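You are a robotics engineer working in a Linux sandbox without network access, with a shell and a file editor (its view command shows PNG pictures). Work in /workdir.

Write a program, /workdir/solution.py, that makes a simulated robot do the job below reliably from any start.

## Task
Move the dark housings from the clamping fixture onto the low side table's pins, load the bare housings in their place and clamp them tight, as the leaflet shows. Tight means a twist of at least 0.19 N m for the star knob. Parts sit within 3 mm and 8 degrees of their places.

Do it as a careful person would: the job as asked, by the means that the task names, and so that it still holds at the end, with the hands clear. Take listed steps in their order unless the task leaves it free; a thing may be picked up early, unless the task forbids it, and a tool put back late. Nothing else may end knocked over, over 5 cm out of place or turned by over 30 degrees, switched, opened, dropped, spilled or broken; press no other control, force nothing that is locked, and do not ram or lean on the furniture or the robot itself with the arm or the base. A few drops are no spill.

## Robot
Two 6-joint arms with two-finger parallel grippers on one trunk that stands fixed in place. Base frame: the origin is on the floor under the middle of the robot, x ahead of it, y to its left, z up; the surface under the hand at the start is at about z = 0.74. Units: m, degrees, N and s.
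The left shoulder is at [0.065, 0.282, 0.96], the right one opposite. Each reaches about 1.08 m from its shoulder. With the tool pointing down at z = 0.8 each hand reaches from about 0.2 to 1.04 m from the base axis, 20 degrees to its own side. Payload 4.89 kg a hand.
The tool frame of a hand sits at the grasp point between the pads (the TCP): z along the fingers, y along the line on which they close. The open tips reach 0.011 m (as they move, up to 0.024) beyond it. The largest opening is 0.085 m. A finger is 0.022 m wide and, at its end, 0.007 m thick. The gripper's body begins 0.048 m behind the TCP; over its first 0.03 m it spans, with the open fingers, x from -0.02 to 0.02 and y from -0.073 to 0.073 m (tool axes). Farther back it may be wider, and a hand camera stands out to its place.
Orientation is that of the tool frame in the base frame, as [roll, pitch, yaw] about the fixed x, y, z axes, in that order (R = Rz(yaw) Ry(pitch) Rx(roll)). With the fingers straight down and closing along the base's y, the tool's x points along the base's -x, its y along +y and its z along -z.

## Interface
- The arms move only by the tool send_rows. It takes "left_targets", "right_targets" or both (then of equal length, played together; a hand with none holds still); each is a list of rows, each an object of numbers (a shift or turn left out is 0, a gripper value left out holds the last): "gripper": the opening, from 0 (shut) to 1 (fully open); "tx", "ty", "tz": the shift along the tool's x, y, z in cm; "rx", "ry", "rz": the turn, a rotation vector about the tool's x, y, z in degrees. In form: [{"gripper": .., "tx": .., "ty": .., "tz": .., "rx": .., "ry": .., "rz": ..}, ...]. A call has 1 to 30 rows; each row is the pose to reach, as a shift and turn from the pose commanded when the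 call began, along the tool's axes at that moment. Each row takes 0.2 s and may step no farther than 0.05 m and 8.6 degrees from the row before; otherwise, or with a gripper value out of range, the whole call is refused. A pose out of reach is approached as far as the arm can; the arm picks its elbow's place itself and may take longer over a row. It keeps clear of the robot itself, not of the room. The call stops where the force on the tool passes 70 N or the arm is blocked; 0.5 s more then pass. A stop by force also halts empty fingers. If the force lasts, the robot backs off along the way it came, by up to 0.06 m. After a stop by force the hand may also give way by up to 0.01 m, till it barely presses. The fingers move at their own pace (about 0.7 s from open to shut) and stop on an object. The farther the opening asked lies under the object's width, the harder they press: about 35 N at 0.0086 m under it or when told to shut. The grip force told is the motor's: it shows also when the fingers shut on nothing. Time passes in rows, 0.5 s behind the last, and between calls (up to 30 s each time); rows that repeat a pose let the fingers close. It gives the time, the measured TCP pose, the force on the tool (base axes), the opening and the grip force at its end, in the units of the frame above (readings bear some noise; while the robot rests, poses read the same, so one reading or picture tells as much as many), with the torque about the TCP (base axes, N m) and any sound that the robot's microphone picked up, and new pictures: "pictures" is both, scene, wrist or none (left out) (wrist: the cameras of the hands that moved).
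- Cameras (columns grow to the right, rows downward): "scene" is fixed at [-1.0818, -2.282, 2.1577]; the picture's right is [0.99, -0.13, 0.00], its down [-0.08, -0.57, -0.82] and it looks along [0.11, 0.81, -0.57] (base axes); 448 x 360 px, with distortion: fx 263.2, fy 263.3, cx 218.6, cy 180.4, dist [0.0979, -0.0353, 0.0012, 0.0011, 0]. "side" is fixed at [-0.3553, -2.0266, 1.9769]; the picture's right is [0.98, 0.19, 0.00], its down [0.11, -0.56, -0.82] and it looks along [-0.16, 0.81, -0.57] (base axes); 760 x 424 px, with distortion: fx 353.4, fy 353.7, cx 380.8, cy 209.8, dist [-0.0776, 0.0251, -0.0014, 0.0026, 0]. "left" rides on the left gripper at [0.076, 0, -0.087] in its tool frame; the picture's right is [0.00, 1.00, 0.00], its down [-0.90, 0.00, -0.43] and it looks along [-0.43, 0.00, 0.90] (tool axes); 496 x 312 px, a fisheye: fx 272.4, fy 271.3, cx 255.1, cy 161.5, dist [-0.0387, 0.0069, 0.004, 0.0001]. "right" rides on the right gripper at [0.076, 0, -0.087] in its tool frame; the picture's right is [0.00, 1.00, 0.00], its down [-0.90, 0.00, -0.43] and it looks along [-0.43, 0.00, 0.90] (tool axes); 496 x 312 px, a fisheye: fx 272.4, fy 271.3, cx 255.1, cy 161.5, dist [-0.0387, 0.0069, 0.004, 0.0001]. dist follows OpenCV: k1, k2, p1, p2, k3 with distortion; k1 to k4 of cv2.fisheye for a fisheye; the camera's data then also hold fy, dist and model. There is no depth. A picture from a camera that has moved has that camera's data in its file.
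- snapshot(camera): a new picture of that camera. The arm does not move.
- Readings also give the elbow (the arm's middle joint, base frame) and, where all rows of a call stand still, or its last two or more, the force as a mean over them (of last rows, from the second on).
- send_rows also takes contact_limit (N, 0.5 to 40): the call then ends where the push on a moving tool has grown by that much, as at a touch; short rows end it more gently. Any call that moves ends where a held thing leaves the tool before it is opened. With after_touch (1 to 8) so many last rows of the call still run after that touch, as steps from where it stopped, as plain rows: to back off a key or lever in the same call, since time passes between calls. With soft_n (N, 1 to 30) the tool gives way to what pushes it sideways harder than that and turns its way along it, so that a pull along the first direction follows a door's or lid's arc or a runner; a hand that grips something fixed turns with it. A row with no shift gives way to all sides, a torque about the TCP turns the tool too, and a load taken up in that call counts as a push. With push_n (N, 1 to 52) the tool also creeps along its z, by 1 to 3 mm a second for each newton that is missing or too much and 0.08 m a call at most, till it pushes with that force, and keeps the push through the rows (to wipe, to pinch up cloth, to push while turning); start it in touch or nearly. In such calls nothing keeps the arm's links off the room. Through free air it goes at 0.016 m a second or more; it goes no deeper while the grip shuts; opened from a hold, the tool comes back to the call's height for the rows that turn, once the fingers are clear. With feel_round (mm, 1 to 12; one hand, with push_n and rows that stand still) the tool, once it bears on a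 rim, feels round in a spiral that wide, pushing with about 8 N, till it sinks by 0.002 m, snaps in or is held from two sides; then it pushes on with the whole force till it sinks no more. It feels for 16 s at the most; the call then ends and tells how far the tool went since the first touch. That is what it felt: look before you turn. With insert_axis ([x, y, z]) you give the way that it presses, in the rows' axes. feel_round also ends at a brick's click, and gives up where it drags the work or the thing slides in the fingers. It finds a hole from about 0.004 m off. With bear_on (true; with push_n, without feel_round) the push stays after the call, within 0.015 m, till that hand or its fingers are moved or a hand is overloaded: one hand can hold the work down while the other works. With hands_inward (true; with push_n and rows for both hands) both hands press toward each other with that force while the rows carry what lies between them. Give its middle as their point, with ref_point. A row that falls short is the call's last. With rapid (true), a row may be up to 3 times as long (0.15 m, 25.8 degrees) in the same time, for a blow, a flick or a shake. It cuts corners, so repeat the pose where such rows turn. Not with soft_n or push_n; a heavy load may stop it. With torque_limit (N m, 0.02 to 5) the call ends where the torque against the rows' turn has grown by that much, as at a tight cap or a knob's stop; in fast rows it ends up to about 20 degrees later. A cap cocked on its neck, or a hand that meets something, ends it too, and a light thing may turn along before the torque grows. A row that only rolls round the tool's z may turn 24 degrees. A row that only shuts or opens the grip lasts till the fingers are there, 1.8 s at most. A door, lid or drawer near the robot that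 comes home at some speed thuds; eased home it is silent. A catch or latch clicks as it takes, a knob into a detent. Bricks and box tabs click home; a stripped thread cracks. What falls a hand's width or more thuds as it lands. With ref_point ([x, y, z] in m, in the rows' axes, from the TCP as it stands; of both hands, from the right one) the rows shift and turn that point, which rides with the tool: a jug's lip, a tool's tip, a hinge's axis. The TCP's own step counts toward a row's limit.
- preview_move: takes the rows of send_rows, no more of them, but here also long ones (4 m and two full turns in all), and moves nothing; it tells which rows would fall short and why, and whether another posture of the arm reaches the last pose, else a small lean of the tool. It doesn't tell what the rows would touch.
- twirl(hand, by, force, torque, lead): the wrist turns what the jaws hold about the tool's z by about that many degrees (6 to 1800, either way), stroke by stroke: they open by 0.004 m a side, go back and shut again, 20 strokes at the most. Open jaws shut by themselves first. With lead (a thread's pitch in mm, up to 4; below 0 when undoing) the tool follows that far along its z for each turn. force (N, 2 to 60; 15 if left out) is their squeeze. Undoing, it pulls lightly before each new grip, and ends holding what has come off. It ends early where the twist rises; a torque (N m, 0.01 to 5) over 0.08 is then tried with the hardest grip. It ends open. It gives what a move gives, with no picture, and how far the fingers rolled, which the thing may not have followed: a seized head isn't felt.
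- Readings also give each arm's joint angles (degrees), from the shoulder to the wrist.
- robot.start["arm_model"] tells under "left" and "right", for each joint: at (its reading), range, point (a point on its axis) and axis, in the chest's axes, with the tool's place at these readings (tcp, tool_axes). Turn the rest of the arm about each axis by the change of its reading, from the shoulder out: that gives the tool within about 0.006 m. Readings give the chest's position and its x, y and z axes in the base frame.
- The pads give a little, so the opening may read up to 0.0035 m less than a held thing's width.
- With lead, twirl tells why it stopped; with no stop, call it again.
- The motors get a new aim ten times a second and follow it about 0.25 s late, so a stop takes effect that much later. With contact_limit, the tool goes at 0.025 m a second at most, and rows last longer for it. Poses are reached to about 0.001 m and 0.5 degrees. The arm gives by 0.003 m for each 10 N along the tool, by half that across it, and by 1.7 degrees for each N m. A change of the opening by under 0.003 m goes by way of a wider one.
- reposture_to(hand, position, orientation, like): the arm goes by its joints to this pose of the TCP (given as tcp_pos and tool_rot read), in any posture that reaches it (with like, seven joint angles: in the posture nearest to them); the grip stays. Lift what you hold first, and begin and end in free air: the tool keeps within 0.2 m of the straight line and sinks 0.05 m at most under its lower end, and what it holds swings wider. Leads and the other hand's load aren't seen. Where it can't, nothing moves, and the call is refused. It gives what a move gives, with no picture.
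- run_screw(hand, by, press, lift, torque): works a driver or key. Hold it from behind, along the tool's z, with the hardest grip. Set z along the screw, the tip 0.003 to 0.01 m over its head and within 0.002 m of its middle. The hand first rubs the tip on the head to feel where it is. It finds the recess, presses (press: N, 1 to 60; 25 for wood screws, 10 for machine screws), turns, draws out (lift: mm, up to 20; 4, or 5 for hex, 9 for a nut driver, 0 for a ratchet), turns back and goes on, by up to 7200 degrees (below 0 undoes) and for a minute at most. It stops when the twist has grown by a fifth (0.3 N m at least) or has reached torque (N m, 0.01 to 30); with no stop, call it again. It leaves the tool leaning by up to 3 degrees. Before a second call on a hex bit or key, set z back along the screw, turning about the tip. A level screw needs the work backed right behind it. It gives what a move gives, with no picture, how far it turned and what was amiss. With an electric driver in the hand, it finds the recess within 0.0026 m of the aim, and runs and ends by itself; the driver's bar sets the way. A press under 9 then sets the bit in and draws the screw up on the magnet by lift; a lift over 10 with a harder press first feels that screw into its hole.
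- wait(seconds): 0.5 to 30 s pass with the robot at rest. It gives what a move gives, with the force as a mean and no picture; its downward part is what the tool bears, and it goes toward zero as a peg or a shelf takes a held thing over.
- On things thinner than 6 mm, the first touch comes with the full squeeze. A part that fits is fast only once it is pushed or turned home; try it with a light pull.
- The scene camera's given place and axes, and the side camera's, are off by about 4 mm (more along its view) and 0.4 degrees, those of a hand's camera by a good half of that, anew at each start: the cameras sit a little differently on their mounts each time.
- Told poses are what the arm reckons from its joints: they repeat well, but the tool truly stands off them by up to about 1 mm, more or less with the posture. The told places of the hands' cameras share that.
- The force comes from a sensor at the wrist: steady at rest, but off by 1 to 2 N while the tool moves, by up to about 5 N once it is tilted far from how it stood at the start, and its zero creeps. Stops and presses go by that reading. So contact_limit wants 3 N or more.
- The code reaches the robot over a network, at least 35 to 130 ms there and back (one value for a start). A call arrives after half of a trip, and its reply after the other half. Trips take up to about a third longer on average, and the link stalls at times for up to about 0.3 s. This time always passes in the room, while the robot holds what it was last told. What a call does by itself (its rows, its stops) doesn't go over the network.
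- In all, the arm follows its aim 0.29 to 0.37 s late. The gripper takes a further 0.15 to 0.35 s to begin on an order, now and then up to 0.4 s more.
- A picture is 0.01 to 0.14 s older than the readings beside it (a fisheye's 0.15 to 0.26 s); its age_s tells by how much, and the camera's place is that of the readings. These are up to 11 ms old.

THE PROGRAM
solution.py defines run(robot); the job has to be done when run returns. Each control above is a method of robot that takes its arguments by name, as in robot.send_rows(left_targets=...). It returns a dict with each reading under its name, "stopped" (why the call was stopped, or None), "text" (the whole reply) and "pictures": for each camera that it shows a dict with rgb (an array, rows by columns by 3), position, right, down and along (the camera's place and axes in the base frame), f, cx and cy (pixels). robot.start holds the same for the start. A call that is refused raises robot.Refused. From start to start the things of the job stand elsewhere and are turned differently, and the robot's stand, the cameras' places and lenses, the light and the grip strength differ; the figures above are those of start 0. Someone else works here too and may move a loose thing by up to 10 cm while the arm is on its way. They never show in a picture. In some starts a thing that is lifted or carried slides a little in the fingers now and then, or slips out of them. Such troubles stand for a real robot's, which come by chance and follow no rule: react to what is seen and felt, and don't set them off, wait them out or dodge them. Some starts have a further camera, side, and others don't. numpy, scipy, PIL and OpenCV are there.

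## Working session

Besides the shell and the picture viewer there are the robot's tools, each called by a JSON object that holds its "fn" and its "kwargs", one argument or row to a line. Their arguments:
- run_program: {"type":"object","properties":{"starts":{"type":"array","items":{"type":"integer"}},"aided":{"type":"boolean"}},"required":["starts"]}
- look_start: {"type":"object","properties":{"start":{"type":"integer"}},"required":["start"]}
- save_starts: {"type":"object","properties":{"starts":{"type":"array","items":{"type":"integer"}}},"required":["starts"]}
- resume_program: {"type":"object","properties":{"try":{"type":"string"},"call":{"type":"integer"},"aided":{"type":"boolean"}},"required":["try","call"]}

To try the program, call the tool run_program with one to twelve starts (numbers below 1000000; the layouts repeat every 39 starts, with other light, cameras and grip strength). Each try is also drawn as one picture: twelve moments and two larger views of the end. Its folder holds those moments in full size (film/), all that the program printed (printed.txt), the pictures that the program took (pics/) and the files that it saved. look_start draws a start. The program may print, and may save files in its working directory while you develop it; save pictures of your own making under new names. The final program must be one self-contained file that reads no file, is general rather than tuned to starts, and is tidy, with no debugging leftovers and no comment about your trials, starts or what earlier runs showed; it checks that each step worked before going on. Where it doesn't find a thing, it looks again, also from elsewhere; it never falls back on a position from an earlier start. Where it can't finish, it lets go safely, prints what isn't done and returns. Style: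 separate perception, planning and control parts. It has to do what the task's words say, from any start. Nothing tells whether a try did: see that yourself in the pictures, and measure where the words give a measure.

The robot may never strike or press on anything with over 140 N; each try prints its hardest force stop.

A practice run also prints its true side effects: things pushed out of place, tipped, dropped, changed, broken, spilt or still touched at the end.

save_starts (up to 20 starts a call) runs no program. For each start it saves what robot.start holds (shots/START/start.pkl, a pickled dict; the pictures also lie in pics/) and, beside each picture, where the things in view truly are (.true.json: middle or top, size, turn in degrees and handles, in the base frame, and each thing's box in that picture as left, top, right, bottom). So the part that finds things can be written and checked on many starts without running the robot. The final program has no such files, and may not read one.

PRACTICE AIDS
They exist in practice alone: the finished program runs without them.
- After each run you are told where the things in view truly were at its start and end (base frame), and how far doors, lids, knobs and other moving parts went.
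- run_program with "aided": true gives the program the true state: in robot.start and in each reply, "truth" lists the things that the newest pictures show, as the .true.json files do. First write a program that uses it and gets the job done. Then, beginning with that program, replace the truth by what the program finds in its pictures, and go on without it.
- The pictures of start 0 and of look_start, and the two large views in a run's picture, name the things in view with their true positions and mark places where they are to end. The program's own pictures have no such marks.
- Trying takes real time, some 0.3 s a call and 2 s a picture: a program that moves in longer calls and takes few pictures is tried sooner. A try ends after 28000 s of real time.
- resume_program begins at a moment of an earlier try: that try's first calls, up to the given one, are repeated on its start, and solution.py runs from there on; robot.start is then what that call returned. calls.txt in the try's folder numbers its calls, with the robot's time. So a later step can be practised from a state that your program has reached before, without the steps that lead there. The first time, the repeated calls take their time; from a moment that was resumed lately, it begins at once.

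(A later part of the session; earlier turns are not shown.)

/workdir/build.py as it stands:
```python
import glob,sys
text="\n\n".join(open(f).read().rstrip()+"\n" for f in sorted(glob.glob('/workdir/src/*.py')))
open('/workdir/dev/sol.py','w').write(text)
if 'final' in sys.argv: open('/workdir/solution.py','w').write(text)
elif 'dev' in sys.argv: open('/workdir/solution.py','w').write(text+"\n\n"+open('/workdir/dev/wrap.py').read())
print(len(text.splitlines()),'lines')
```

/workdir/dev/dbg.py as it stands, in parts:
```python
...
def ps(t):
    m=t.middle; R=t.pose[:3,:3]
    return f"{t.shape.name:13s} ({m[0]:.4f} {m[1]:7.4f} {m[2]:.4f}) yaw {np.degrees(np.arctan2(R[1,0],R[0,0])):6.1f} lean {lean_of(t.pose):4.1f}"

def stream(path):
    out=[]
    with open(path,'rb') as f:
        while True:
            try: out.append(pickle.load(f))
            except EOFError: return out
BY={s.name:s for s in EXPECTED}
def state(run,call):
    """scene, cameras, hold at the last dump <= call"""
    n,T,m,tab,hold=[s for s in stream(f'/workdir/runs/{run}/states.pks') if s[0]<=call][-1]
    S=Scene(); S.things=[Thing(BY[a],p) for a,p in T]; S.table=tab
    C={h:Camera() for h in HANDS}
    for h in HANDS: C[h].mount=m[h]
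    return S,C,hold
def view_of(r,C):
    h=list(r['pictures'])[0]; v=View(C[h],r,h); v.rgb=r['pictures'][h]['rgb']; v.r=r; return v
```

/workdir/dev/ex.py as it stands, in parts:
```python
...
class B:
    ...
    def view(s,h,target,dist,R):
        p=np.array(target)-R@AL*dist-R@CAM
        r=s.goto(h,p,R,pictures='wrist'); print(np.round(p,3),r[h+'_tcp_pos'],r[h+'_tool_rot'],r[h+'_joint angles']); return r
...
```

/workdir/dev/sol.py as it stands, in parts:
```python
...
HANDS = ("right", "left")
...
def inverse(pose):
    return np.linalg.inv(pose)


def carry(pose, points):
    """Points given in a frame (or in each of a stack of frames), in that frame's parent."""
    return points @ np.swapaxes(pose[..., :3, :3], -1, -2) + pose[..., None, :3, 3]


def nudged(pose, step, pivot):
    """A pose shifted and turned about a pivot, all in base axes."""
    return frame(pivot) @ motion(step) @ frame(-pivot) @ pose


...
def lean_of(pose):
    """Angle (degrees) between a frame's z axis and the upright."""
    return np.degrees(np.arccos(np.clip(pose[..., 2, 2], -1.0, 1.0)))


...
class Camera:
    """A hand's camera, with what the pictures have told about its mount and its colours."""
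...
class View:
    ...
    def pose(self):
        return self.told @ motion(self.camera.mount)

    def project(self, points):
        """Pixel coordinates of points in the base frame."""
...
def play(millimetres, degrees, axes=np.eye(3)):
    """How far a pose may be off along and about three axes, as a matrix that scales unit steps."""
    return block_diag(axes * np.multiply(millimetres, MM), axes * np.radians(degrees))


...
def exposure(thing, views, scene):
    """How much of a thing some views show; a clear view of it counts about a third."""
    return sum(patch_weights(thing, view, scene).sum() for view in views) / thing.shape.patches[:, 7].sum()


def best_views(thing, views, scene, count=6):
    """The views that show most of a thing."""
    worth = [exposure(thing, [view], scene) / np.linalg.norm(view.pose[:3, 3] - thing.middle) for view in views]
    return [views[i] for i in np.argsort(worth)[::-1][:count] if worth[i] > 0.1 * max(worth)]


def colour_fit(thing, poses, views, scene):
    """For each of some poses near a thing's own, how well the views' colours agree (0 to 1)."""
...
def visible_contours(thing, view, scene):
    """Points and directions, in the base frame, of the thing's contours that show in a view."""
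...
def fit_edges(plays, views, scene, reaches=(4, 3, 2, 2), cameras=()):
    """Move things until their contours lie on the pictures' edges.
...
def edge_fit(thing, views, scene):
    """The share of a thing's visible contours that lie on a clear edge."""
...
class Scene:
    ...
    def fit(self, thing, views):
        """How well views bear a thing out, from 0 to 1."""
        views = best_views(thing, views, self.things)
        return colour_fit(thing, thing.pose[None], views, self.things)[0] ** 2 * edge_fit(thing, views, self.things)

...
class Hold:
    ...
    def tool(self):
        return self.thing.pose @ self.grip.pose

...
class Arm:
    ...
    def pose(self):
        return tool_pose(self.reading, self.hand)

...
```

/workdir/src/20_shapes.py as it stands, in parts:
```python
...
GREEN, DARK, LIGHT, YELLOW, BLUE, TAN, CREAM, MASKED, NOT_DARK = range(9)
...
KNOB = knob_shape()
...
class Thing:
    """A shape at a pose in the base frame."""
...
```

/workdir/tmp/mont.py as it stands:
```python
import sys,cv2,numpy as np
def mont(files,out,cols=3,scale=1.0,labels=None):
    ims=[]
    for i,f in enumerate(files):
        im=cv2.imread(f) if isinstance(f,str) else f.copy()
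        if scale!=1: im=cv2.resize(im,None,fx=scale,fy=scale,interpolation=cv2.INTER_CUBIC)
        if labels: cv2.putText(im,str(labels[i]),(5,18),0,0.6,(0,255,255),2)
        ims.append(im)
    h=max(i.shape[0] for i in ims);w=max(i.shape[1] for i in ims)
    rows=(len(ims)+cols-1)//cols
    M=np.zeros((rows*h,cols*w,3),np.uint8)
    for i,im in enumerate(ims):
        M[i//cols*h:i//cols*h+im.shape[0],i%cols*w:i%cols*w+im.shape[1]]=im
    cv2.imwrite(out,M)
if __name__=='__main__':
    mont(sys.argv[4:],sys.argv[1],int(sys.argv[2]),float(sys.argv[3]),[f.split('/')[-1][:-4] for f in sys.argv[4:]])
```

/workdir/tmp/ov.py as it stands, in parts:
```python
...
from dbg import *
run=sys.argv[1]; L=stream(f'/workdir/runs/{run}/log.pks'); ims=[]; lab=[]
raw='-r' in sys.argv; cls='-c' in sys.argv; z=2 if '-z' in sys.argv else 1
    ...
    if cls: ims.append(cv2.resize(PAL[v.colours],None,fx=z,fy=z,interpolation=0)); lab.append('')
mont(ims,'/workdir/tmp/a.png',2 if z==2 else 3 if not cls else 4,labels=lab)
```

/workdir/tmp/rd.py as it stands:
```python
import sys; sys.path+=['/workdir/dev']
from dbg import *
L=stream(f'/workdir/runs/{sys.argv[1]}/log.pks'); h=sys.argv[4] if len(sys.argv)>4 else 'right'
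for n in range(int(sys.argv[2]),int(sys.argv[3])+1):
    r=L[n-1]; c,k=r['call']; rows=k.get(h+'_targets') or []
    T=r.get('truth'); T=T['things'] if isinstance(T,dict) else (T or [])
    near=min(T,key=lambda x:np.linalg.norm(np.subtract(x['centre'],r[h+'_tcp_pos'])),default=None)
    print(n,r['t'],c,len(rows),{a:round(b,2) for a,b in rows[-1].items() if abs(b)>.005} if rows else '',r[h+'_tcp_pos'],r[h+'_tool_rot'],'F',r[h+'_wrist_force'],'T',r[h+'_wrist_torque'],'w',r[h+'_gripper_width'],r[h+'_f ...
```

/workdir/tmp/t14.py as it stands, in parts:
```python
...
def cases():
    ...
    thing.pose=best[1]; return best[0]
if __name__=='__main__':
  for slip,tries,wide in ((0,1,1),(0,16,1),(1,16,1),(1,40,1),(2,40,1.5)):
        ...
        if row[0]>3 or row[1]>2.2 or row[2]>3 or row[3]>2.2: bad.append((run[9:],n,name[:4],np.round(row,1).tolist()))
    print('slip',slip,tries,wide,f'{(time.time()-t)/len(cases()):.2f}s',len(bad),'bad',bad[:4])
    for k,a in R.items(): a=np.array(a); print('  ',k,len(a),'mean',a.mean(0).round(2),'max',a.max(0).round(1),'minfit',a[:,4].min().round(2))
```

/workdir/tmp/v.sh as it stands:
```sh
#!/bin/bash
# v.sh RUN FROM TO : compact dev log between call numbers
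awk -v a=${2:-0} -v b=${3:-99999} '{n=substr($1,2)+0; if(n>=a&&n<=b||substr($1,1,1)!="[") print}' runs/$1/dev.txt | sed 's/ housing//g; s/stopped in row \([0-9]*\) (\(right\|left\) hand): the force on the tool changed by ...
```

```bash
cd /workdir && python3 tmp/rd.py 015_start0 283 294 | cut -c1-330; sed -n 107,118p runs/015_start0/dev.txt | cut -c1-200; python3 - <<'E'
import sys; sys.path+=['/workdir/dev']
from dbg import *
L=stream('runs/015_start0/log.pks')
for n in range(284,292):
    r=L[n-1]; print(n,{k:v for k,v in r.items() if k not in('pictures','truth') and not k.startswith('left') and 'chest' not in k and k!='call'}, r['call'][0])
E
```

```text
283 605.0 send_rows 1 {} [0.5758, -0.1015, 0.96] [180.0, 0.7, -71.4] F [-0.6, -0.2, -0.1] T [0.0, -0.08, 0.01] w 0.0576 0.1 ([0.575, -0.1, 0.888], 50.0, 0) {} 
284 606.1 send_rows 1 {'tx': -0.1, 'ty': 0.09, 'tz': 0.01, 'rx': 0.76, 'ry': 0.88, 'rz': -0.45} [0.5742, -0.1016, 0.9594] [-179.3, -0.4, -70.7] F [0.0, 0.2, 0.4] T [-0.04, -0.01, 0.0] w 0.0576 0.1 ([0.575, -0.1, 0.888], 50.0, 0) {} 
285 609.4 send_rows 13 {'tx': -0.07, 'ty': -0.07, 'tz': 5.45, 'rx': 0.06, 'ry': -0.21, 'rz': 0.25} [0.5762, -0.1007, 0.9058] [-179.3, -0.4, -71.2] F [0.3, 0.0, 0.2] T [-0.02, 0.03, 0.01] w 0.0576 0.0 ([0.575, -0.1, 0.888], 50.0, 0) {} 
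286 668.2 twirl 0  [0.5762, -0.0992, 0.9027] [179.3, 0.3, 108.6] F [-0.4, -0.1, 0.4] T [-0.02, -0.08, 0.01] w 0.0516 0.1 ([0.575, -0.1, 0.885], -131.0, 0) {} 
287 734.4 twirl 0  [0.5749, -0.1001, 0.9] [179.4, 0.7, 108.7] F [-0.4, 0.2, -0.2] T [-0.05, -0.07, 0.01] w 0.0516 0.1 ([0.575, -0.1, 0.882], 49.0, 0) {} 
288 772.3 twirl 0  [0.5748, -0.1, 0.8995] [-179.8, 1.0, 167.4] F [-0.6, 0.2, 0.3] T [-0.05, -0.1, 0.0] w 0.052 0.1 ([0.575, -0.1, 0.88], 50.0, 0) {} the twist at the wri
289 773.7 send_rows 1 {} [0.5748, -0.1, 0.8996] [-179.8, 1.0, 167.4] F [-0.7, 0.3, 0.5] T [-0.05, -0.11, 0.03] w 0.0352 34.6 ([0.575, -0.1, 0.88], 50.0, 0) {} 
290 774.8 send_rows 15 {'rz': 15.0} [0.5748, -0.1, 0.8996] [-179.8, 1.0, 167.5] F [-1.0, 0.0, 0.0] T [-0.02, -0.12, 0.07] w 0.0352 34.3 ([0.575, -0.1, 0.88], 50.0, 0) {} stopped in row 3 (ri
291 776.1 send_rows 1 {'gripper': 0.54} [0.5748, -0.1, 0.8997] [-179.8, 1.0, 167.5] F [-0.5, 0.3, 0.3] T [-0.07, -0.07, 0.01] w 0.046 0.0 ([0.575, -0.1, 0.88], 50.0, 0) {} 
292 778.6 send_rows 9 {'tz': -9.47} [0.573, -0.0999, 0.9945] [-179.8, 1.0, 167.5] F [-0.1, 0.2, -0.3] T [-0.05, -0.03, -0.01] w 0.046 0.0 ([0.575, -0.1, 0.88], 50.0, 0) {} 
293 781.7 wait 0  [0.573, -0.0999, 0.9944] [-179.8, 1.0, 167.5] F [0.0, 0.2, -0.5] T [-0.07, -0.02, -0.01] w 0.046 0.0 ([0.575, -0.1, 0.88], 50.0, 0) {} 
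294 783.6 send_rows 6 {'tx': 9.32, 'ty': -2.17, 'tz': -7.72, 'rx': -0.31, 'ry': 0.97, 'rz': -12.5} [0.4758, -0.0999, 1.0696] [179.8, 0.0, 179.9] F [0.1, 0.0, 0.0] T [-0.02, -0.01, 0.0] w 0.046 0.1 ([0.575, -0.1, 0.88], 50.0, 0) {} 
[288 772s]   stop the twist at the wrist rose to the torque asked for [0.5748, -0.1, 0.8995] F [-0.6, 0.2, 0.3] T [-0.05, -0.1, 0.0]
[290 775s]   stop stopped in row 3 (right hand): the torque grew by the amount asked; th [0.5748, -0.1, 0.8996] F [-1.0, 0.0, 0.0] T [-0.02, -0.12, 0.07]
[292 779s] !! tighten the star knob gave way at 0.04 N m
[292 779s] RECOVER
[303 806s] LOOKED [ 0.58 -0.1 ] missing []
[303 806s] !! advance the star knob is out of reach
[303 806s] RECOVER
[313 835s] LOOKED [ 0.58 -0.1 ] missing []
[313 835s] !! advance the star knob is out of reach
[313 835s] RECOVER
[323 864s] LOOKED [ 0.58 -0.1 ] missing []
[323 864s] !! advance the star knob is out of reach
284 {'stopped': None, 't': 606.1, 'right_tcp_pos': [0.5742, -0.1016, 0.9594], 'right_tool_rot': [-179.3, -0.4, -70.7], 'right_wrist_force': [0.0, 0.2, 0.4], 'right_wrist_torque': [-0.04, -0.01, 0.0], 'right_gripper_width': 0.0576, 'right_finger_force': 0.1, 'right_joint angles': [19.1, 18.0, 0.0, 96.7, 115.5, 90.4, -90.2], 'right_elbow': [0.1822, -0.3699, 1.3638], "right joints allow a turn about the tool's z of": [260.0, -80.0]} send_rows
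285 {'stopped': None, 't': 609.4, 'right_tcp_pos': [0.5762, -0.1007, 0.9058], 'right_tool_rot': [-179.3, -0.4, -71.2], 'right_wrist_force': [0.3, 0.0, 0.2], 'right_wrist_torque': [-0.02, 0.03, 0.01], 'right_gripper_width': 0.0576, 'right_finger_force': 0.0, 'right_joint angles': [19.2, 21.7, 0.0, 100.4, 122.8, 90.4, -89.6], 'right_elbow': [0.2058, -0.362, 1.355], "right joints allow a turn about the tool's z of": [260.0, -80.0]} send_rows
286 {'stopped': None, 't': 668.2, 'right_tcp_pos': [0.5762, -0.0992, 0.9027], 'right_tool_rot': [179.3, 0.3, 108.6], 'right_wrist_force': [-0.4, -0.1, 0.4], 'right_mean force': [-0.87, -0.54, 0.44], 'right_wrist_torque': [-0.02, -0.08, 0.01], 'right_gripper_width': 0.0516, 'right_finger_force': 0.1, 'right_joint angles': [19.2, 22.0, 0.0, 100.5, 123.2, 90.3, 90.6], 'right_elbow': [0.2079, -0.3612, 1.3539], 'fingers rolled': 900.0, 'strokes': 6} twirl
287 {'stopped': None, 't': 734.4, 'right_tcp_pos': [0.5749, -0.1001, 0.9], 'right_tool_rot': [179.4, 0.7, 108.7], 'right_wrist_force': [-0.4, 0.2, -0.2], 'right_mean force': [0.02, 0.17, 0.09], 'right_wrist_torque': [-0.05, -0.07, 0.01], 'right_gripper_width': 0.0516, 'right_finger_force': 0.1, 'right_joint angles': [19.4, 22.1, 0.0, 100.7, 123.5, 90.7, 90.7], 'right_elbow': [0.2092, -0.36, 1.3539], 'fingers rolled': 900.0, 'strokes': 6} twirl
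288 {'stopped': 'the twist at the wrist rose to the torque asked for', 't': 772.3, 'right_tcp_pos': [0.5748, -0.1, 0.8995], 'right_tool_rot': [-179.8, 1.0, 167.4], 'right_wrist_force': [-0.6, 0.2, 0.3], 'right_mean force': [-0.52, 0.21, 0.26], 'right_wrist_torque': [-0.05, -0.1, 0.0], 'right_gripper_width': 0.052, 'right_finger_force': 0.1, 'right_joint angles': [19.4, 22.1, 0.0, 100.9, 123.7, 90.7, 32.0], 'right_elbow': [0.2092, -0.36, 1.3539], 'fingers rolled': 342.0, 'strokes': 4} twirl
289 {'stopped': None, 't': 773.7, 'right_tcp_pos': [0.5748, -0.1, 0.8996], 'right_tool_rot': [-179.8, 1.0, 167.4], 'right_wrist_force': [-0.7, 0.3, 0.5], 'right_mean force': [-0.6, 0.23, 0.36], 'right_wrist_torque': [-0.05, -0.11, 0.03], 'right_gripper_width': 0.0352, 'right_finger_force': 34.6, 'right_joint angles': [19.4, 22.1, 0.0, 100.9, 123.7, 90.7, 31.9], 'right_elbow': [0.208, -0.3599, 1.354], "right joints allow a turn about the tool's z of": [140.0, -200.0]} send_rows
290 {'stopped': 'stopped in row 3 (right hand): the torque grew by the amount asked; the commanded pose is now the measured one', 't': 774.8, 'right_tcp_pos': [0.5748, -0.1, 0.8996], 'right_tool_rot': [-179.8, 1.0, 167.5], 'right_wrist_force': [-1.0, 0.0, 0.0], 'right_wrist_torque': [-0.02, -0.12, 0.07], 'right_gripper_width': 0.0352, 'right_finger_force': 34.3, 'right_joint angles': [19.4, 22.1, 0.0, 100.9, 123.7, 90.7, 31.9], 'right_elbow': [0.208, -0.3599, 1.354], "right joints allow a turn about the tool's z of": [140.0, -200.0], 'stopped in row 3 (right hand)': 'the torque grew by the amount asked; the commanded pose is now the measured one'} send_rows
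291 {'stopped': None, 't': 776.1, 'right_tcp_pos': [0.5748, -0.1, 0.8997], 'right_tool_rot': [-179.8, 1.0, 167.5], 'right_wrist_force': [-0.5, 0.3, 0.3], 'right_mean force': [-0.45, 0.3, 0.06], 'right_wrist_torque': [-0.07, -0.07, 0.01], 'right_gripper_width': 0.046, 'right_finger_force': 0.0, 'right_joint angles': [19.4, 22.1, 0.0, 100.9, 123.7, 90.7, 31.9], 'right_elbow': [0.208, -0.3599, 1.354], "right joints allow a turn about the tool's z of": [140.0, -200.0]} send_rows
```

```bash
cd /workdir && for r in 015_start22 015_start4; do echo $r; grep -n '!!' runs/$r/dev.txt | grep -v 'out of reach' | cut -c1-150; done
```

```text
015_start22
24:[83 199s] !! _move the left hand didn't get through: it fell short
28:[99 247s] !! _move the left hand didn't get through: it fell short
32:[115 296s] !! _move the left hand didn't get through: it fell short
36:[131 345s] !! _move the left hand didn't get through: it fell short
75:[246 618s] !! _confirm the dark housing isn't where it was expected
155:[440 1208s] !! tighten the star knob gave way at 0.07 N m
015_start4
47:[134 293s] !! _confirm the dark housing isn't where it was expected
121:[337 735s] !! _seat the bare housing doesn't go onto its seat
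152:[429 944s] !! _move the right hand didn't get through: stopped in row 12 (right hand): the held thing left the tool; the commanded pose is now the
179:[505 1267s] !! tighten the star knob gave way at 0.01 N m
```

```bash
cd /workdir && tmp/v.sh 015_start4 120 140; echo; tmp/v.sh 015_start4 295 345; echo; tmp/v.sh 015_start22 230 262
```

```text
[120 271s] SEAT [ 0.6978 -0.5922 0.8091] station [ 0.7458 -0.5312]
[121 272s] grip yaw40.0 tilt2.7 at[ 2.5 2.7 56.5] sp22 w 51.2 fit 0.26 ERR [ 2. -2. -1.8] dyaw 3.2 lean 3.2/1
[123 276s] grip yaw40.1 tilt1.7 at[ 3. 2.5 56.5] sp22 w 51.2 fit 0.25 ERR [ 2.1 -0.9 -1.6] dyaw 2.9 lean 1.0/3
[125 279s] stop r8 [0.7006, -0.5951, 0.8791] F [0.0, -0.1, -2.6] T [-0.01, -0.02, 0.02]
[127 282s] grip yaw43.1 tilt1.4 at[ 4.3 2.9 55.3] sp22 w 51.2 fit 0.39 ERR [ 1.5 0.5 -0.3] dyaw 0.4 lean 0.5/2
[129 284s] grip yaw43.0 tilt0.9 at[ 4.8 2.8 55.1] sp22 w 51.2 fit 0.42 ERR [1.1 1.1 0.1] dyaw 0.2 lean 0.5/1
[131 288s] stop r13 [0.7012, -0.5964, 0.8643] F [-0.2, -0.4, -2.0] T [0.0, -0.04, 0.0]
[131 288s] seated; station [ 0.746 -0.5308]
[134 293s] !! _confirm the dark isn't where it was expected
[134 293s] confirm dark (0.7028 -0.5858 0.8511) yaw -94.8 lean 2.3 fit 0.07 ERR [-20.2 9.2 0.1] dyaw -6.8 lean 2.3/12
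[134 293s] RECOVER

[296 665s] confirm bare (0.7097 0.0026 0.7820) yaw 0.1 lean 0.0 fit 0.53 ERR [0.7 1.6 0. ] dyaw 0.1 lean 0.0/0
[302 678s] grip yaw1.1 tilt0.6 at[-2.2 -0.9 53.6] sp22 w 49.2 fit 0.26 ERR [0.4 1.3 0.1] dyaw -1.0 lean 0.6/0
[305 685s] SEAT [ 0.6747 -0.1965 0.7661] station [ 0.7248 -0.2485]
[306 686s] grip yaw1.0 tilt0.4 at[-3.3 -0.7 53.9] sp22 w 49.2 fit 0.28 ERR [0. 0.7 0.4] dyaw -0.6 lean 0.9/1
[308 690s] grip yaw1.1 tilt2.8 at[-1.6 -0.8 52.6] sp22 w 49.2 fit 0.24 ERR [-0.3 -0.1 1.5] dyaw -1.1 lean 2.6/0
[310 692s] grip yaw0.6 tilt2.9 at[-1. -0.7 51.8] sp22 w 49.2 fit 0.25 ERR [-0. -0.6 2.5] dyaw -0.7 lean 0.1/3
[312 697s] stop r12 [0.6752, -0.1976, 0.8218] F [-0.1, 0.0, -2.9] T [0.03, -0.1, -0.01]
[314 699s] grip yaw0.6 tilt3.0 at[-0.4 -0.5 50.9] sp22 w 49.2 fit 0.25 ERR [-0.8 -1.3 2.4] dyaw -0.3 lean 0.5/3
[316 703s] stop r12 [0.6754, -0.1974, 0.822] F [-1.4, 0.7, -1.1] T [0.02, -0.15, 0.02]
[318 706s] grip yaw0.7 tilt3.2 at[-0.5 -0.5 50.7] sp22 w 49.2 fit 0.23 ERR [-0.2 -0.9 2.8] dyaw -0.3 lean 0.1/3
[320 710s] stop r11 [0.6755, -0.1972, 0.8223] F [-2.2, 0.0, -2.4] T [0.03, -0.08, -0.06]
[322 712s] grip yaw0.5 tilt3.1 at[-0.2 -0.6 50.6] sp22 w 49.2 fit 0.23 ERR [-0.4 -0.6 2.8] dyaw -0.6 lean 0.5/4
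[324 714s] grip yaw0.3 tilt3.2 at[-0.3 -0.5 50.7] sp22 w 49.2 fit 0.24 ERR [-0.4 -0.6 2.9] dyaw 0.1 lean 0.1/3
[326 718s] stop r11 [0.6749, -0.1971, 0.8222] F [0.0, 0.0, -2.0] T [-0.06, -0.13, -0.02]
[328 721s] grip yaw0.5 tilt3.1 at[-0.4 -0.6 50.7] sp22 w 49.2 fit 0.24 ERR [-0.6 -1.1 2.9] dyaw -0.1 lean 0.5/3
[330 724s] stop r11 [0.6752, -0.1968, 0.8223] F [-0.8, -0.4, -1.2] T [-0.07, -0.09, 0.0]
[332 727s] grip yaw0.7 tilt4.2 at[ 0.5 -0.5 49.8] sp22 w 49.2 fit 0.25 ERR [-0.3 -1.6 4. ] dyaw -0.4 lean 1.1/3
[334 729s] grip yaw0.4 tilt4.2 at[ 0.6 -0.6 49.7] sp22 w 49.2 fit 0.26 ERR [-0.4 -2.1 4. ] dyaw -0.1 lean 0.6/4
[336 733s] stop r11 [0.6753, -0.1965, 0.8228] F [-0.5, 1.1, -0.8] T [0.12, -0.07, 0.0]
[337 735s] !! _seat the bare doesn't go onto its seat
[337 735s] RECOVER
[339 737s] grip yaw0.3 tilt4.3 at[ 0.5 -0.5 49.9] sp22 w 49.2 fit 0.29 ERR [-0.2 -1.1 4. ] dyaw 0.1 lean 0.2/4
[344 751s] RELAY [ 0.5 -0.2101 0.74 ] lean 0
[345 752s] grip yaw-0.1 tilt2.3 at[ 0.1 -0.3 51.1] sp22 w 49.2 fit 0.21 ERR [1.2 0.1 2.4] dyaw 0.3 lean 1.8/4

[231 585s] RELAY [ 0.44 -0.0299 0.74 ] lean 0
[232 586s] grip yaw-60.3 tilt45.5 at[-1.6 1.6 48.1] sp22 w 52.4 fit 0.69 ERR [ 1.5 0.2 -0. ] dyaw 0.5 lean 0.7/1
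[234 593s] stop r14 [0.4379, -0.0285, 0.7882] F [-1.0, 0.9, -1.1] T [0.07, -0.05, 0.03]
[237 598s] confirm dark (0.4406 -0.0298 0.7820) yaw -0.5 lean 0.0 fit 0.59 ERR [1.6 0.2 0. ] dyaw 0.5 lean 0.0/0
[237 598s] PICK right dark (0.4406 -0.0298 0.7820) yaw -0.5 lean 0.0 yaw135.0 tilt0.0 at[ 3.3 -5. 53. ] sp22
[244 613s] confirm dark (0.4393 -0.0303 0.7820) yaw -0.5 lean 0.0 fit 0.66 ERR [ 0.3 -0.3 0. ] dyaw 0.5 lean 0.0/0
[246 618s] !! _confirm the dark isn't where it was expected
[246 618s] confirm dark (0.4392 -0.0303 0.7820) yaw -0.5 lean 0.0 fit 0.00 ERR [-29.8 -76.3 0. ] dyaw -17.5 lean 0.0/0 gone ['dark']
[247 620s] RECOVER
[257 646s] LOOKED [ 0.44 -0.03] missing []
[257 646s] PICK right dark (0.4700 0.0456 0.7820) yaw 17.5 lean 0.0 yaw135.0 tilt0.0 at[ 3.3 -5. 53. ] sp22
[260 652s] confirm dark (0.4700 0.0451 0.7820) yaw 17.3 lean 0.0 fit 0.55 ERR [ 1. -0.9 0. ] dyaw 0.3 lean 0.0/0
[262 657s] confirm dark (0.4697 0.0453 0.7820) yaw 17.0 lean 0.0 fit 0.59 ERR [ 0.7 -0.7 0. ] dyaw 0.0 lean 0.0/0
```

```bash
cd /workdir && python3 tmp/rd.py 015_start4 110 134 | cut -c1-260
```

```text
110 245.3 send_rows 1 {} [0.6331, -0.2343, 0.8632] [-179.9, 0.5, -39.6] F [-0.4, 0.2, 0.4] T [-0.04, -0.06, 0.0] w 0.0732 0.1 ([0.638, -0.237, 0.796], 95.0, 0) {} 
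111 246.6 send_rows 1 {'tx': 0.04, 'ty': -0.01, 'rx': 0.07, 'ry': -0.33, 'rz': 0.14} [0.6331, -0.2344, 0.8632] [-179.5, 0.8, -40.1] F [0.1, 0.0, 0.2] T [0.0, 0.01, 0.01] w 0.0732 0.0 ([0.638, -0.237, 0.796], 95.0, 0) {} 
112 249.9 send_rows 13 {'tx': 0.03, 'ty': 0.02, 'tz': 5.5, 'rx': -0.34, 'ry': -0.03, 'rz': -0.36} [0.6334, -0.2344, 0.8079] [-179.9, 0.6, -39.6] F [-0.5, 0.2, 0.5] T [-0.03, -0.06, 0.01] w 0.0732 0.0 ([0.638, -0.237, 0.796], 95.0, 0) {} 
113 252.1 send_rows 1 {} [0.6335, -0.2344, 0.8078] [-179.9, 0.7, -39.6] F [-0.6, 0.0, 0.1] T [0.01, -0.04, -0.03] w 0.0516 44.0 ([0.638, -0.237, 0.796], 95.0, 0) {} 
114 255.1 send_rows 11 {'tx': -0.13, 'ty': -0.01, 'tz': -4.27, 'rx': 0.07, 'ry': -0.13, 'rz': 0.14} [0.6325, -0.2338, 0.8508] [-179.9, 0.7, -39.6] F [-0.2, 0.0, -3.5] T [-0.01, -0.03, -0.02] w 0.0516 44.5 ([0.637, -0.237, 0.839], 95.0, 0) {} 
115 258.0 send_rows 11 {'tx': -0.02, 'ty': -0.03, 'tz': -4.24, 'rx': 0.07, 'ry': -0.13, 'rz': 0.14} [0.6336, -0.234, 0.8932] [-179.9, 0.7, -39.6] F [-0.5, 0.0, -3.0] T [0.0, -0.04, -0.02] w 0.0516 43.2 ([0.638, -0.237, 0.881], 95.0, 0) {} 
116 258.9 send_rows 1 {} [0.6335, -0.234, 0.893] [-179.9, 0.8, -39.6] F [-0.2, 0.2, -3.2] T [-0.03, -0.02, -0.01] w 0.0516 44.2 ([0.638, -0.237, 0.881], 95.0, 0) {} 
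117 261.3 send_rows 6 {'tx': -6.48, 'ty': 10.12, 'tz': -3.52} [0.5192, -0.2704, 0.9289] [-180.0, 1.1, -39.6] F [0.1, 0.1, -2.7] T [0.01, 0.02, 0.0] w 0.0516 43.7 ([0.523, -0.273, 0.917], 95.0, 0) {} 
118 265.2 send_rows 16 {'tx': 13.02, 'ty': 7.16, 'tz': -0.33, 'rx': 0.89, 'ry': 0.56, 'rz': 92.64} [0.5733, -0.4091, 0.9297] [179.7, 0.5, -132.4] F [-0.1, 0.2, -3.0] T [-0.02, -0.01, 0.0] w 0.0516 43.8 ([0.57, -0.413, 0.918], 2.0, 0) {} 
119 269.2 send_rows 16 {'tx': 10.56, 'ty': -11.34, 'tz': -0.04, 'rx': 0.95, 'ry': -0.16, 'rz': 92.51} [0.586, -0.5633, 0.9292] [-179.8, 0.5, 135.1] F [-0.3, 0.2, -2.6] T [-0.07, -0.05, -0.01] w 0.0512 42.1 ([0.582, -0.56, 0.916], -88.0, 1) {} 
120 271.1 send_rows 6 {'tx': -10.43, 'ty': 5.91, 'tz': 0.72, 'rx': -0.2, 'ry': 0.1, 'rz': 0.01} [0.7018, -0.5954, 0.923] [-179.8, 0.5, 135.2] F [0.0, 0.3, -3.5] T [-0.06, 0.0, 0.0] w 0.0512 42.4 ([0.697, -0.592, 0.91], -88.0, 1) {} 
121 272.1 send_rows 1 {} [0.7015, -0.5956, 0.9229] [-179.8, 0.5, 135.2] F [0.0, 0.3, -3.2] T [-0.07, -0.02, 0.0] w 0.0512 42.2 ([0.697, -0.592, 0.91], -88.0, 1) {} 
122 275.0 send_rows 10 {'tx': 0.18, 'ty': 0.04, 'tz': 3.53, 'rx': -0.58, 'ry': 3.15, 'rz': 5.13} [0.7008, -0.594, 0.8878] [179.7, -2.7, 130.1] F [-0.7, 0.2, -2.4] T [-0.05, -0.1, 0.0] w 0.0512 42.3 ([0.696, -0.589, 0.875], -93.0, 3) {} 
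123 276.0 send_rows 1 {} [0.7008, -0.5941, 0.8878] [179.7, -2.7, 130.0] F [-0.3, -0.2, -2.6] T [0.0, -0.06, 0.0] w 0.0512 42.1 ([0.696, -0.59, 0.875], -93.0, 3) {} 
124 277.0 send_rows 1 {'tx': -0.05, 'ty': -0.07, 'tz': 0.02, 'rx': 0.06, 'ry': -0.98, 'rz': -0.24} [0.701, -0.595, 0.8872] [179.6, -1.8, 130.0] F [-0.4, -0.5, -2.7] T [0.05, -0.07, -0.01] w 0.0512 41.8 ([0.697, -0.591, 0.875], -93.0, 2) {} 
125 279.2 send_rows 13 {'tx': -0.05, 'ty': -0.04, 'tz': 2.66, 'rx': 0.15, 'ry': -0.08, 'rz': -0.23} [0.7006, -0.5951, 0.8791] [179.7, -1.5, 130.0] F [0.0, -0.1, -2.6] T [-0.01, -0.02, 0.02] w 0.0512 42.4 ([0.696, -0.591, 0.866], -93.0, 1) {} stopped in row 8 (
126 280.6 send_rows 3 {'tx': 0.04, 'ty': 0.02, 'tz': -0.85, 'rx': 0.05, 'ry': 0.22, 'rz': -0.23} [0.7003, -0.5952, 0.887] [179.4, -1.8, 130.5] F [-0.1, -0.3, -3.2] T [0.0, -0.03, -0.01] w 0.0512 41.5 ([0.696, -0.591, 0.874], -93.0, 2) {} 
127 281.5 send_rows 1 {} [0.7003, -0.5951, 0.8869] [179.4, -1.8, 130.5] F [-0.6, -0.3, -2.9] T [0.0, -0.08, -0.02] w 0.0512 41.8 ([0.696, -0.591, 0.874], -93.0, 2) {} 
128 282.8 send_rows 2 {'tx': -0.12, 'ty': -0.02, 'tz': 0.05, 'rx': 0.22, 'ry': -0.47, 'rz': -2.75} [0.7012, -0.5957, 0.8871] [179.8, -1.3, 133.2] F [0.1, 0.1, -3.0] T [-0.03, 0.02, 0.01] w 0.0512 42.1 ([0.697, -0.592, 0.874], -90.0, 1) {} 
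129 283.7 send_rows 1 {} [0.7011, -0.5958, 0.8872] [179.8, -1.3, 133.2] F [0.1, -0.1, -3.3] T [-0.01, 0.01, 0.0] w 0.0512 42.2 ([0.697, -0.592, 0.874], -90.0, 1) {} 
130 284.8 send_rows 1 {'tx': -0.05, 'ty': -0.08, 'tz': 0.09, 'rx': -0.09, 'ry': -0.49, 'rz': 0.07} [0.7013, -0.597, 0.8859] [179.8, -1.3, 133.2] F [-0.2, 0.1, -3.3] T [-0.03, -0.03, 0.0] w 0.0512 41.3 ([0.697, -0.593, 0.873], -90.0, 1) {} 
131 288.1 send_rows 13 {'tx': -0.01, 'ty': -0.02, 'tz': 2.67, 'rx': -0.09, 'ry': -0.49, 'rz': 0.07} [0.7012, -0.5964, 0.8643] [-180.0, -0.1, 133.1] F [-0.2, -0.4, -2.0] T [0.0, -0.04, 0.0] w 0.0512 42.6 ([0.697, -0.593, 0.851], -90.0, 0) {} stopped in row 13 (
132 289.4 send_rows 1 {'gripper': 0.73} [0.7012, -0.597, 0.8628] [179.8, -0.4, 133.1] F [-1.2, -1.4, -2.9] T [-0.05, 0.01, 0.02] w 0.0624 0.0 ([0.699, -0.591, 0.854], -90.0, 4) {} 
133 292.1 send_rows 9 {'tz': -9.84} [0.7007, -0.5978, 0.9626] [179.6, -0.4, 133.1] F [0.3, 0.2, -0.3] T [-0.03, 0.04, -0.01] w 0.0628 0.0 ([0.723, -0.597, 0.851], -89.0, 13) {} 
134 293.0 send_rows 1 {} [0.7007, -0.5977, 0.9624] [179.7, -0.5, 133.1] F [0.5, 0.1, -0.2] T [-0.03, 0.08, 0.0] w 0.0628 0.1 ([0.723, -0.595, 0.851], -88.0, 12) {} 
```

```bash
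cd /workdir && python3 build.py && cat > tmp/t15.py <<'E'
import sys; sys.path+=['/workdir/dev','/workdir/tmp']
from t14 import *
WAYS=8
def nearness(view,sig):
    size=view.slopes[0]**2+view.slopes[1]**2
    ch=size.argmax(-1)[...,None]
    du,dv=(np.take_along_axis(s,ch,-1)[...,0] for s in view.slopes)
    edges=cv2.Canny((du*16).astype(np.int16),(dv*16).astype(np.int16),LO*16,HI*16,L2gradient=True)>0
    edges&=view.colours!=MASKED
    ang=np.arctan2(dv,du)
    maps=[]
    for k in range(WAYS):
        e=edges&(np.abs(np.cos(ang-k*np.pi/WAYS))>np.cos(np.radians(TOL)))
        d=cv2.distanceTransform((~e).astype(np.uint8),cv2.DIST_L2,3)
        maps.append(np.exp(-(d/sig)**2))
    return np.array(maps)
def scorer(thing,view,maps):
    c=visible_contours(thing,view,[])
    t=view.project(c[:,:3]+1e-3*c[:,3:])-view.project(c[:,:3])
    way=np.rint((np.arctan2(t[:,1],t[:,0])+np.pi/2)/np.pi*WAYS).astype(int)%WAYS
    local=carry(inverse(thing.pose),c[:,:3])
    def score(poses):
        px=np.clip(np.rint(view.project(carry(poses,local))),0,(495,311)).astype(int)
        return maps[way,px[...,1],px[...,0]].mean(1)
    return score
def fit2(thing,view,spread,wide,N,K,sig):
    rng=np.random.default_rng(0); score=scorer(thing,view,nearness(view,sig)); piv=view.tool[:3,3]
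    steps=rng.normal(size=(N,6))
    for sh in (0.3,0.12):
        s=score(nudged(thing.pose,steps@wide.T,piv)); top=steps[np.argsort(s)[-30:]]
        steps=np.repeat(top,N//90,0); steps=np.vstack([top,steps+rng.normal(size=steps.shape)*sh])
    s=score(nudged(thing.pose,steps@wide.T,piv))
    starts=[thing.pose]; 
    for k in range(K):
        i=s.argmax(); starts.append(nudged(thing.pose,wide@steps[i],piv)); s[np.linalg.norm(((steps-steps[i])*(np.linalg.norm(wide,axis=0)>[.001]*3+[.02]*3)) if 0 else (steps-steps[i])[:,[0,2,4,5]],axis=1)<.4]=-1
    best=(-1,None)
    for k,p in enumerate(starts):
        rv=Thing(thing.shape,p); fit_edges({rv:spread},[view],[],(4,3,2,2)); f=edge_fit(rv,[view],[])
        if f-0.02*(k>0)>best[0]: best=(f-0.02*(k>0),rv.pose)
    thing.pose=best[1]; return best[0]
if __name__=='__main__':
  for slip,N,K,sig,LO,HI,TOL in eval(sys.argv[1]):
    rng=np.random.default_rng(1); R={}; t=time.time(); bad=[]
    for run,n,r,m,name,g,x in cases():
        C={h:Camera() for h in HANDS}
        for h in HANDS: C[h].mount=m[h]
        v=view_of(r,C); ax=v.tool[:3,:3]; th=Thing(BY[name],v.tool@inverse(g))
        th.pose=nudged(th.pose,play((2,0,3),(0,3,2),ax)@rng.normal(size=6)*slip,v.tool[:3,3])
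        f=fit2(th,v,play((3,.6,4),(.7,4,4),ax),play((4,.5,6),(.5,6,4),ax),N,K,sig)
        e=(th.middle-x['centre'])*1e3; Rm=th.pose[:3,:3]; md=360/th.shape.symmetry
        dy=(np.degrees(np.arctan2(Rm[1,0],Rm[0,0]))-x['yaw']-(30 if th.shape is KNOB else 0)+md/2)%md-md/2
        row=(np.hypot(*e[:2]),abs(e[2]),abs(dy),abs(lean_of(th.pose)-x['tilt']),f); R.setdefault(name,[]).append(row)
        if row[0]>3 or row[1]>2.2 or row[2]>3 or row[3]>2.2: bad.append((run[9:],n,name[:4],np.round(row,1).tolist()))
    print('slip',slip,N,K,sig,LO,HI,TOL,f'{(time.time()-t)/len(cases()):.2f}s',len(bad),'bad',bad[:3])
    if '-v' in sys.argv:
      for k,a in R.items(): a=np.array(a); print('  ',k,len(a),'mean',a.mean(0).round(2),'max',a.max(0).round(1),'minfit',a[:,4].min().round(2))
E
python3 tmp/t15.py "[(0,2000,4,3,2,4,25),(1,2000,4,3,2,4,25),(2,2000,4,3,2,4,25)]" -v
```

```text
1718 lines
slip 0 2000 4 3 2 4 25 0.17s 0 bad []
   dark housing 50 mean [1.14 0.41 0.3  0.34 0.63] max [2.6 1.1 1.  0.9 0.8] minfit 0.55
   bare housing 55 mean [1.09 0.47 0.3  0.31 0.55] max [2.1 1.2 0.9 0.6 0.6] minfit 0.49
   spider 12 mean [1.35 0.41 0.21 0.34 0.59] max [2.2 0.7 0.5 0.7 0.7] minfit 0.56
   star knob 9 mean [1.22 0.67 0.37 0.61 0.64] max [2.1 1.6 1.1 1.3 0.7] minfit 0.56
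slip 1 2000 4 3 2 4 25 0.21s 1 bad [('0', 273, 'star', [3.2, 2.2, 0.5, 0.7, 0.7])]
   dark housing 50 mean [1.16 0.42 0.27 0.35 0.62] max [2.5 1.3 0.7 1.  0.8] minfit 0.55
   bare housing 55 mean [1.1  0.47 0.33 0.34 0.54] max [2.  1.3 1.1 0.6 0.6] minfit 0.48
   spider 12 mean [1.41 0.46 0.24 0.44 0.58] max [2.2 1.4 0.4 0.8 0.6] minfit 0.55
   star knob 9 mean [1.39 0.65 0.46 0.54 0.63] max [3.2 2.2 0.8 0.9 0.7] minfit 0.55
slip 2 2000 4 3 2 4 25 0.18s 4 bad [('0', 190, 'bare', [1.9, 9.2, 1.4, 0.3, 0.3]), ('22', 353, 'bare', [1.0, 2.2, 0.0, 1.2, 0.5]), ('4', 256, 'bare', [3.0, 2.6, 0.1, 1.4, 0.4])]
   dark housing 50 mean [1.17 0.42 0.27 0.33 0.62] max [2.6 1.6 1.  0.8 0.8] minfit 0.55
   bare housing 55 mean [1.16 0.73 0.42 0.38 0.53] max [3.  9.2 1.4 1.4 0.6] minfit 0.33
   spider 12 mean [1.45 0.54 0.32 0.47 0.58] max [2.3 2.3 0.6 1.  0.6] minfit 0.54
   star knob 9 mean [1.41 0.85 0.55 0.38 0.63] max [2.6 1.7 0.9 1.6 0.7] minfit 0.54
```

```bash
cd /workdir && python3 tmp/t15.py "[(1,3000,1,3,2,4,25),(2,3000,1,3,2,4,25),(2,3000,1,2,2,4,25),(2,6000,1,2.5,2,4,25),(2,3000,1,3,3,6,20),(2,3000,1,3,1.5,3,20),(2,6000,4,2.5,2,4,20)]"
```

```text
slip 1 3000 1 3 2 4 25 0.15s 0 bad []
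slip 2 3000 1 3 2 4 25 0.16s 9 bad [('0', 190, 'bare', [1.2, 6.4, 1.4, 6.2, 0.3]), ('22', 161, 'dark', [2.9, 2.8, 0.6, 1.0, 0.5]), ('22', 323, 'bare', [4.1, 1.0, 0.4, 3.8, 0.4])]
slip 2 3000 1 2 2 4 25 0.17s 10 bad [('0', 190, 'bare', [4.5, 11.2, 1.0, 2.2, 0.4]), ('0', 271, 'star', [3.4, 2.4, 0.1, 1.3, 0.7]), ('22', 156, 'dark', [3.3, 0.3, 1.7, 1.1, 0.6])]
slip 2 6000 1 2.5 2 4 25 0.24s 4 bad [('0', 190, 'bare', [3.5, 8.1, 1.2, 1.4, 0.4]), ('4', 256, 'bare', [1.0, 0.8, 0.7, 4.1, 0.4]), ('4', 275, 'bare', [2.6, 0.9, 0.3, 2.8, 0.4])]
slip 2 3000 1 3 3 6 20 0.15s 8 bad [('0', 190, 'bare', [0.9, 5.4, 0.6, 2.5, 0.3]), ('22', 161, 'dark', [2.9, 2.9, 0.7, 0.9, 0.5]), ('22', 353, 'bare', [1.4, 3.4, 1.1, 1.7, 0.4])]
slip 2 3000 1 3 1.5 3 20 0.16s 5 bad [('0', 190, 'bare', [1.7, 6.5, 1.7, 5.2, 0.3]), ('22', 161, 'dark', [2.6, 2.7, 0.6, 0.7, 0.5]), ('22', 323, 'bare', [2.2, 6.1, 1.3, 3.1, 0.3])]
slip 2 6000 4 2.5 2 4 20 0.24s 3 bad [('0', 190, 'bare', [3.5, 8.2, 1.0, 1.5, 0.4]), ('4', 256, 'bare', [2.8, 2.7, 0.1, 1.1, 0.4]), ('4', 334, 'bare', [12.5, 3.1, 1.0, 11.8, 0.3])]
```

```bash
cd /workdir && grep -n 'LOOKED' runs/015_start4/dev.txt runs/015_start22/dev.txt | head -12 | cut -c1-120; cat > tmp/t16.py <<'E'
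import sys; sys.path+=['/workdir/dev']
from dbg import *
run=sys.argv[1]; L=stream(f'/workdir/runs/{run}/log.pks')
for n in map(int,sys.argv[2:]):
    S,C,hold=state(run,n-1); V=[]; i=n-1
    while len(V)<3:
        if L[i]['pictures']: V.append(view_of(L[i],C))
        i-=1
    for t in S.things:
        e=exposure(t,V,S.things)
        if e>.1:
            bv=best_views(t,V,S.things)
            print(n,ps(t),f"exp {e:.2f} d {min(np.linalg.norm(v.pose[:3,3]-t.middle) for v in bv):.2f} fit {S.fit(t,V):.2f} col {colour_fit(t,t.pose[None],bv,S.things)[0]:.2f} edge {edge_fit(t,bv,S.things):.2f}")
E
```

```text
runs/015_start4/dev.txt:50:[143 315s] LOOKED [ 0.7  -0.59] missing ['bare housing']
runs/015_start4/dev.txt:128:[362 795s] LOOKED [ 0.5  -0.21] missing []
runs/015_start4/dev.txt:154:[441 972s] LOOKED [ 0.73 -0.15] missing []
runs/015_start4/dev.txt:181:[516 1293s] LOOKED [ 0.73 -0.25] missing []
runs/015_start4/dev.txt:184:[526 1320s] LOOKED [ 0.73 -0.25] missing []
runs/015_start4/dev.txt:187:[536 1347s] LOOKED [ 0.73 -0.25] missing []
runs/015_start4/dev.txt:190:[546 1374s] LOOKED [ 0.73 -0.25] missing []
runs/015_start4/dev.txt:193:[556 1401s] LOOKED [ 0.73 -0.25] missing []
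runs/015_start4/dev.txt:196:[566 1428s] LOOKED [ 0.73 -0.25] missing []
runs/015_start4/dev.txt:199:[576 1454s] LOOKED [ 0.73 -0.25] missing []
runs/015_start4/dev.txt:202:[586 1482s] LOOKED [ 0.73 -0.25] missing []
runs/015_start4/dev.txt:205:[596 1509s] LOOKED [ 0.73 -0.25] missing []
```

```bash
cd /workdir && python3 tmp/t16.py 015_start4 143 362 441; tmp/v.sh 015_start4 420 460
```

```text
143 side table    (0.7459 -0.5338 0.7821) yaw    0.1 lean  0.0 exp 1.36 d 0.40 fit 0.33 col 0.71 edge 0.66
143 leaflet       (1.0662 -0.2992 0.8720) yaw   -0.0 lean  0.0 exp 0.54 d 0.45 fit 0.50 col 0.90 edge 0.62
143 fixture       (0.7252 -0.2491 0.8120) yaw   -0.0 lean  0.0 exp 1.32 d 0.38 fit 0.64 col 0.96 edge 0.69
143 bare housing  (0.6118 -0.0617 0.7820) yaw -169.2 lean  0.0 exp 0.33 d 0.65 fit 0.27 col 0.70 edge 0.56
143 bare housing  (0.7354 -0.0945 0.7820) yaw  174.0 lean  0.0 exp 0.49 d 0.64 fit 0.40 col 0.85 edge 0.56
143 bare housing  (0.8727 -0.0315 0.7820) yaw  -58.8 lean  0.0 exp 0.32 d 0.67 fit 0.38 col 0.85 edge 0.52
143 star knob     (0.7752 -0.7494 0.7500) yaw   72.9 lean  0.0 exp 1.60 d 0.45 fit 0.70 col 0.97 edge 0.74
143 dark housing  (0.7941 -0.4741 0.8518) yaw  -89.8 lean  0.5 exp 0.86 d 0.32 fit 0.51 col 0.95 edge 0.56
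143 dark housing  (0.7927 -0.5913 0.8510) yaw  -90.0 lean  0.6 exp 0.98 d 0.32 fit 0.42 col 0.87 edge 0.55
143 dark housing  (0.6980 -0.4742 0.8512) yaw  -89.9 lean  0.5 exp 0.79 d 0.31 fit 0.50 col 0.95 edge 0.56
362 side table    (0.7449 -0.5333 0.7820) yaw   -0.0 lean  0.0 exp 0.24 d 0.60 fit 0.48 col 0.89 edge 0.59
362 leaflet       (1.0662 -0.2992 0.8720) yaw   -0.0 lean  0.0 exp 0.29 d 0.53 fit 0.38 col 0.85 edge 0.53
362 fixture       (0.7245 -0.2486 0.8121) yaw   -0.1 lean  0.0 exp 1.22 d 0.37 fit 0.67 col 0.98 edge 0.69
362 spider        (0.8095  0.2106 0.7500) yaw   59.7 lean  0.0 exp 0.58 d 0.70 fit 0.76 col 1.00 edge 0.76
362 star knob     (0.7752 -0.7494 0.7500) yaw   72.9 lean  0.0 exp 0.21 d 0.79 fit 0.15 col 0.61 edge 0.41
362 dark housing  (0.7941 -0.4741 0.8518) yaw  -89.8 lean  0.5 exp 0.13 d 0.52 fit 0.57 col 0.99 edge 0.58
362 dark housing  (0.6980 -0.4742 0.8512) yaw  -89.9 lean  0.5 exp 0.26 d 0.50 fit 0.37 col 0.78 edge 0.60
362 bare housing  (0.7759 -0.1969 0.8084) yaw   89.8 lean  0.1 exp 0.97 d 0.39 fit 0.51 col 0.97 edge 0.54
362 bare housing  (0.7759 -0.3011 0.8082) yaw  -90.1 lean  0.2 exp 0.61 d 0.38 fit 0.45 col 0.89 edge 0.57
362 bare housing  (0.6747 -0.3001 0.8084) yaw  -90.2 lean  0.3 exp 0.93 d 0.35 fit 0.50 col 0.95 edge 0.55
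441 side table    (0.7449 -0.5333 0.7820) yaw   -0.0 lean  0.0 exp 0.50 d 0.47 fit 0.60 col 0.93 edge 0.70
441 leaflet       (1.0662 -0.2992 0.8720) yaw   -0.0 lean  0.0 exp 0.81 d 0.36 fit 0.53 col 0.90 edge 0.65
441 fixture       (0.7260 -0.2491 0.8120) yaw    0.1 lean  0.0 exp 1.22 d 0.37 fit 0.73 col 0.98 edge 0.77
441 dark housing  (0.7941 -0.4741 0.8518) yaw  -89.8 lean  0.5 exp 0.33 d 0.51 fit 0.51 col 0.95 edge 0.56
441 dark housing  (0.7927 -0.5913 0.8510) yaw  -90.0 lean  0.6 exp 0.24 d 0.59 fit 0.43 col 0.83 edge 0.63
441 dark housing  (0.6980 -0.4742 0.8512) yaw  -89.9 lean  0.5 exp 0.65 d 0.40 fit 0.42 col 0.86 edge 0.57
441 dark housing  (0.6966 -0.5915 0.8514) yaw  -89.9 lean  0.4 exp 0.20 d 0.47 fit 0.49 col 0.95 edge 0.54
441 bare housing  (0.7759 -0.1969 0.8084) yaw   89.8 lean  0.1 exp 0.99 d 0.36 fit 0.55 col 0.97 edge 0.58
441 bare housing  (0.7759 -0.3011 0.8082) yaw  -90.1 lean  0.2 exp 0.68 d 0.36 fit 0.45 col 0.92 edge 0.53
441 bare housing  (0.6747 -0.3001 0.8084) yaw  -90.2 lean  0.3 exp 0.92 d 0.39 fit 0.50 col 0.93 edge 0.58
441 bare housing  (0.6762 -0.1972 0.8086) yaw   89.6 lean  0.1 exp 0.98 d 0.37 fit 0.55 col 0.96 edge 0.59
[420 923s] confirm spider (0.6809 0.0609 0.7500) yaw -150.2 lean 0.0 fit 0.57 ERR [-0.1 0.9 0. ] dyaw -0.2 lean 0.0/0
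[426 936s] grip yaw-90.0 tilt0.2 at[-0.2 0.5 23.5] sp22 w 49.6 fit 0.61 ERR [-0.2 1. 0.6] dyaw -0.2 lean 0.2/0
[429 944s] stop stopped in row 12 (right hand): the held thing left the tool; the comm [0.7295, -0.1466, 0.9254] F [-1.2, 0.0, 0.3] T [-0.02, -0.15, -0.01]
[429 944s] !! _move the right hand didn't get through: stopped in row 12 (right hand): the held thing left the tool; the commanded pose is now the measured one
[429 944s] RECOVER
[441 972s] LOOKED [ 0.73 -0.15] missing []
[441 972s] PICK right spider (0.6586 -0.0194 0.7500) yaw 55.9 lean 0.0 yaw-0.0 tilt0.0 at[-0. 0. 23.5] sp22
[446 983s] confirm spider (0.6578 -0.0192 0.7500) yaw 55.9 lean 0.0 fit 0.62 ERR [-0.2 0.8 0. ] dyaw -0.1 lean 0.0/0
[448 987s] confirm spider (0.6578 -0.0194 0.7500) yaw 55.8 lean 0.0 fit 0.69 ERR [-0.2 0.6 0. ] dyaw -0.2 lean 0.0/0
[454 1001s] grip yaw0.2 tilt0.1 at[-1.2 -1.4 23.7] sp22 w 49.6 fit 0.60 ERR [-0.3 2. -0.3] dyaw -0.4 lean 0.1/0
[456 1005s] SEAT [ 0.726 -0.249 0.85 ] station [ 0.726 -0.249]
[457 1006s] grip yaw0.4 tilt0.4 at[-0.4 -1.9 23.5] sp22 w 49.6 fit 0.56 ERR [0.7 1.3 0.3] dyaw -0.3 lean 0.5/0
[459 1009s] grip yaw0.2 tilt0.3 at[-0.3 -2.1 23.6] sp22 w 49.6 fit 0.59 ERR [0.6 1.4 0.3] dyaw -0.6 lean 0.3/0
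```

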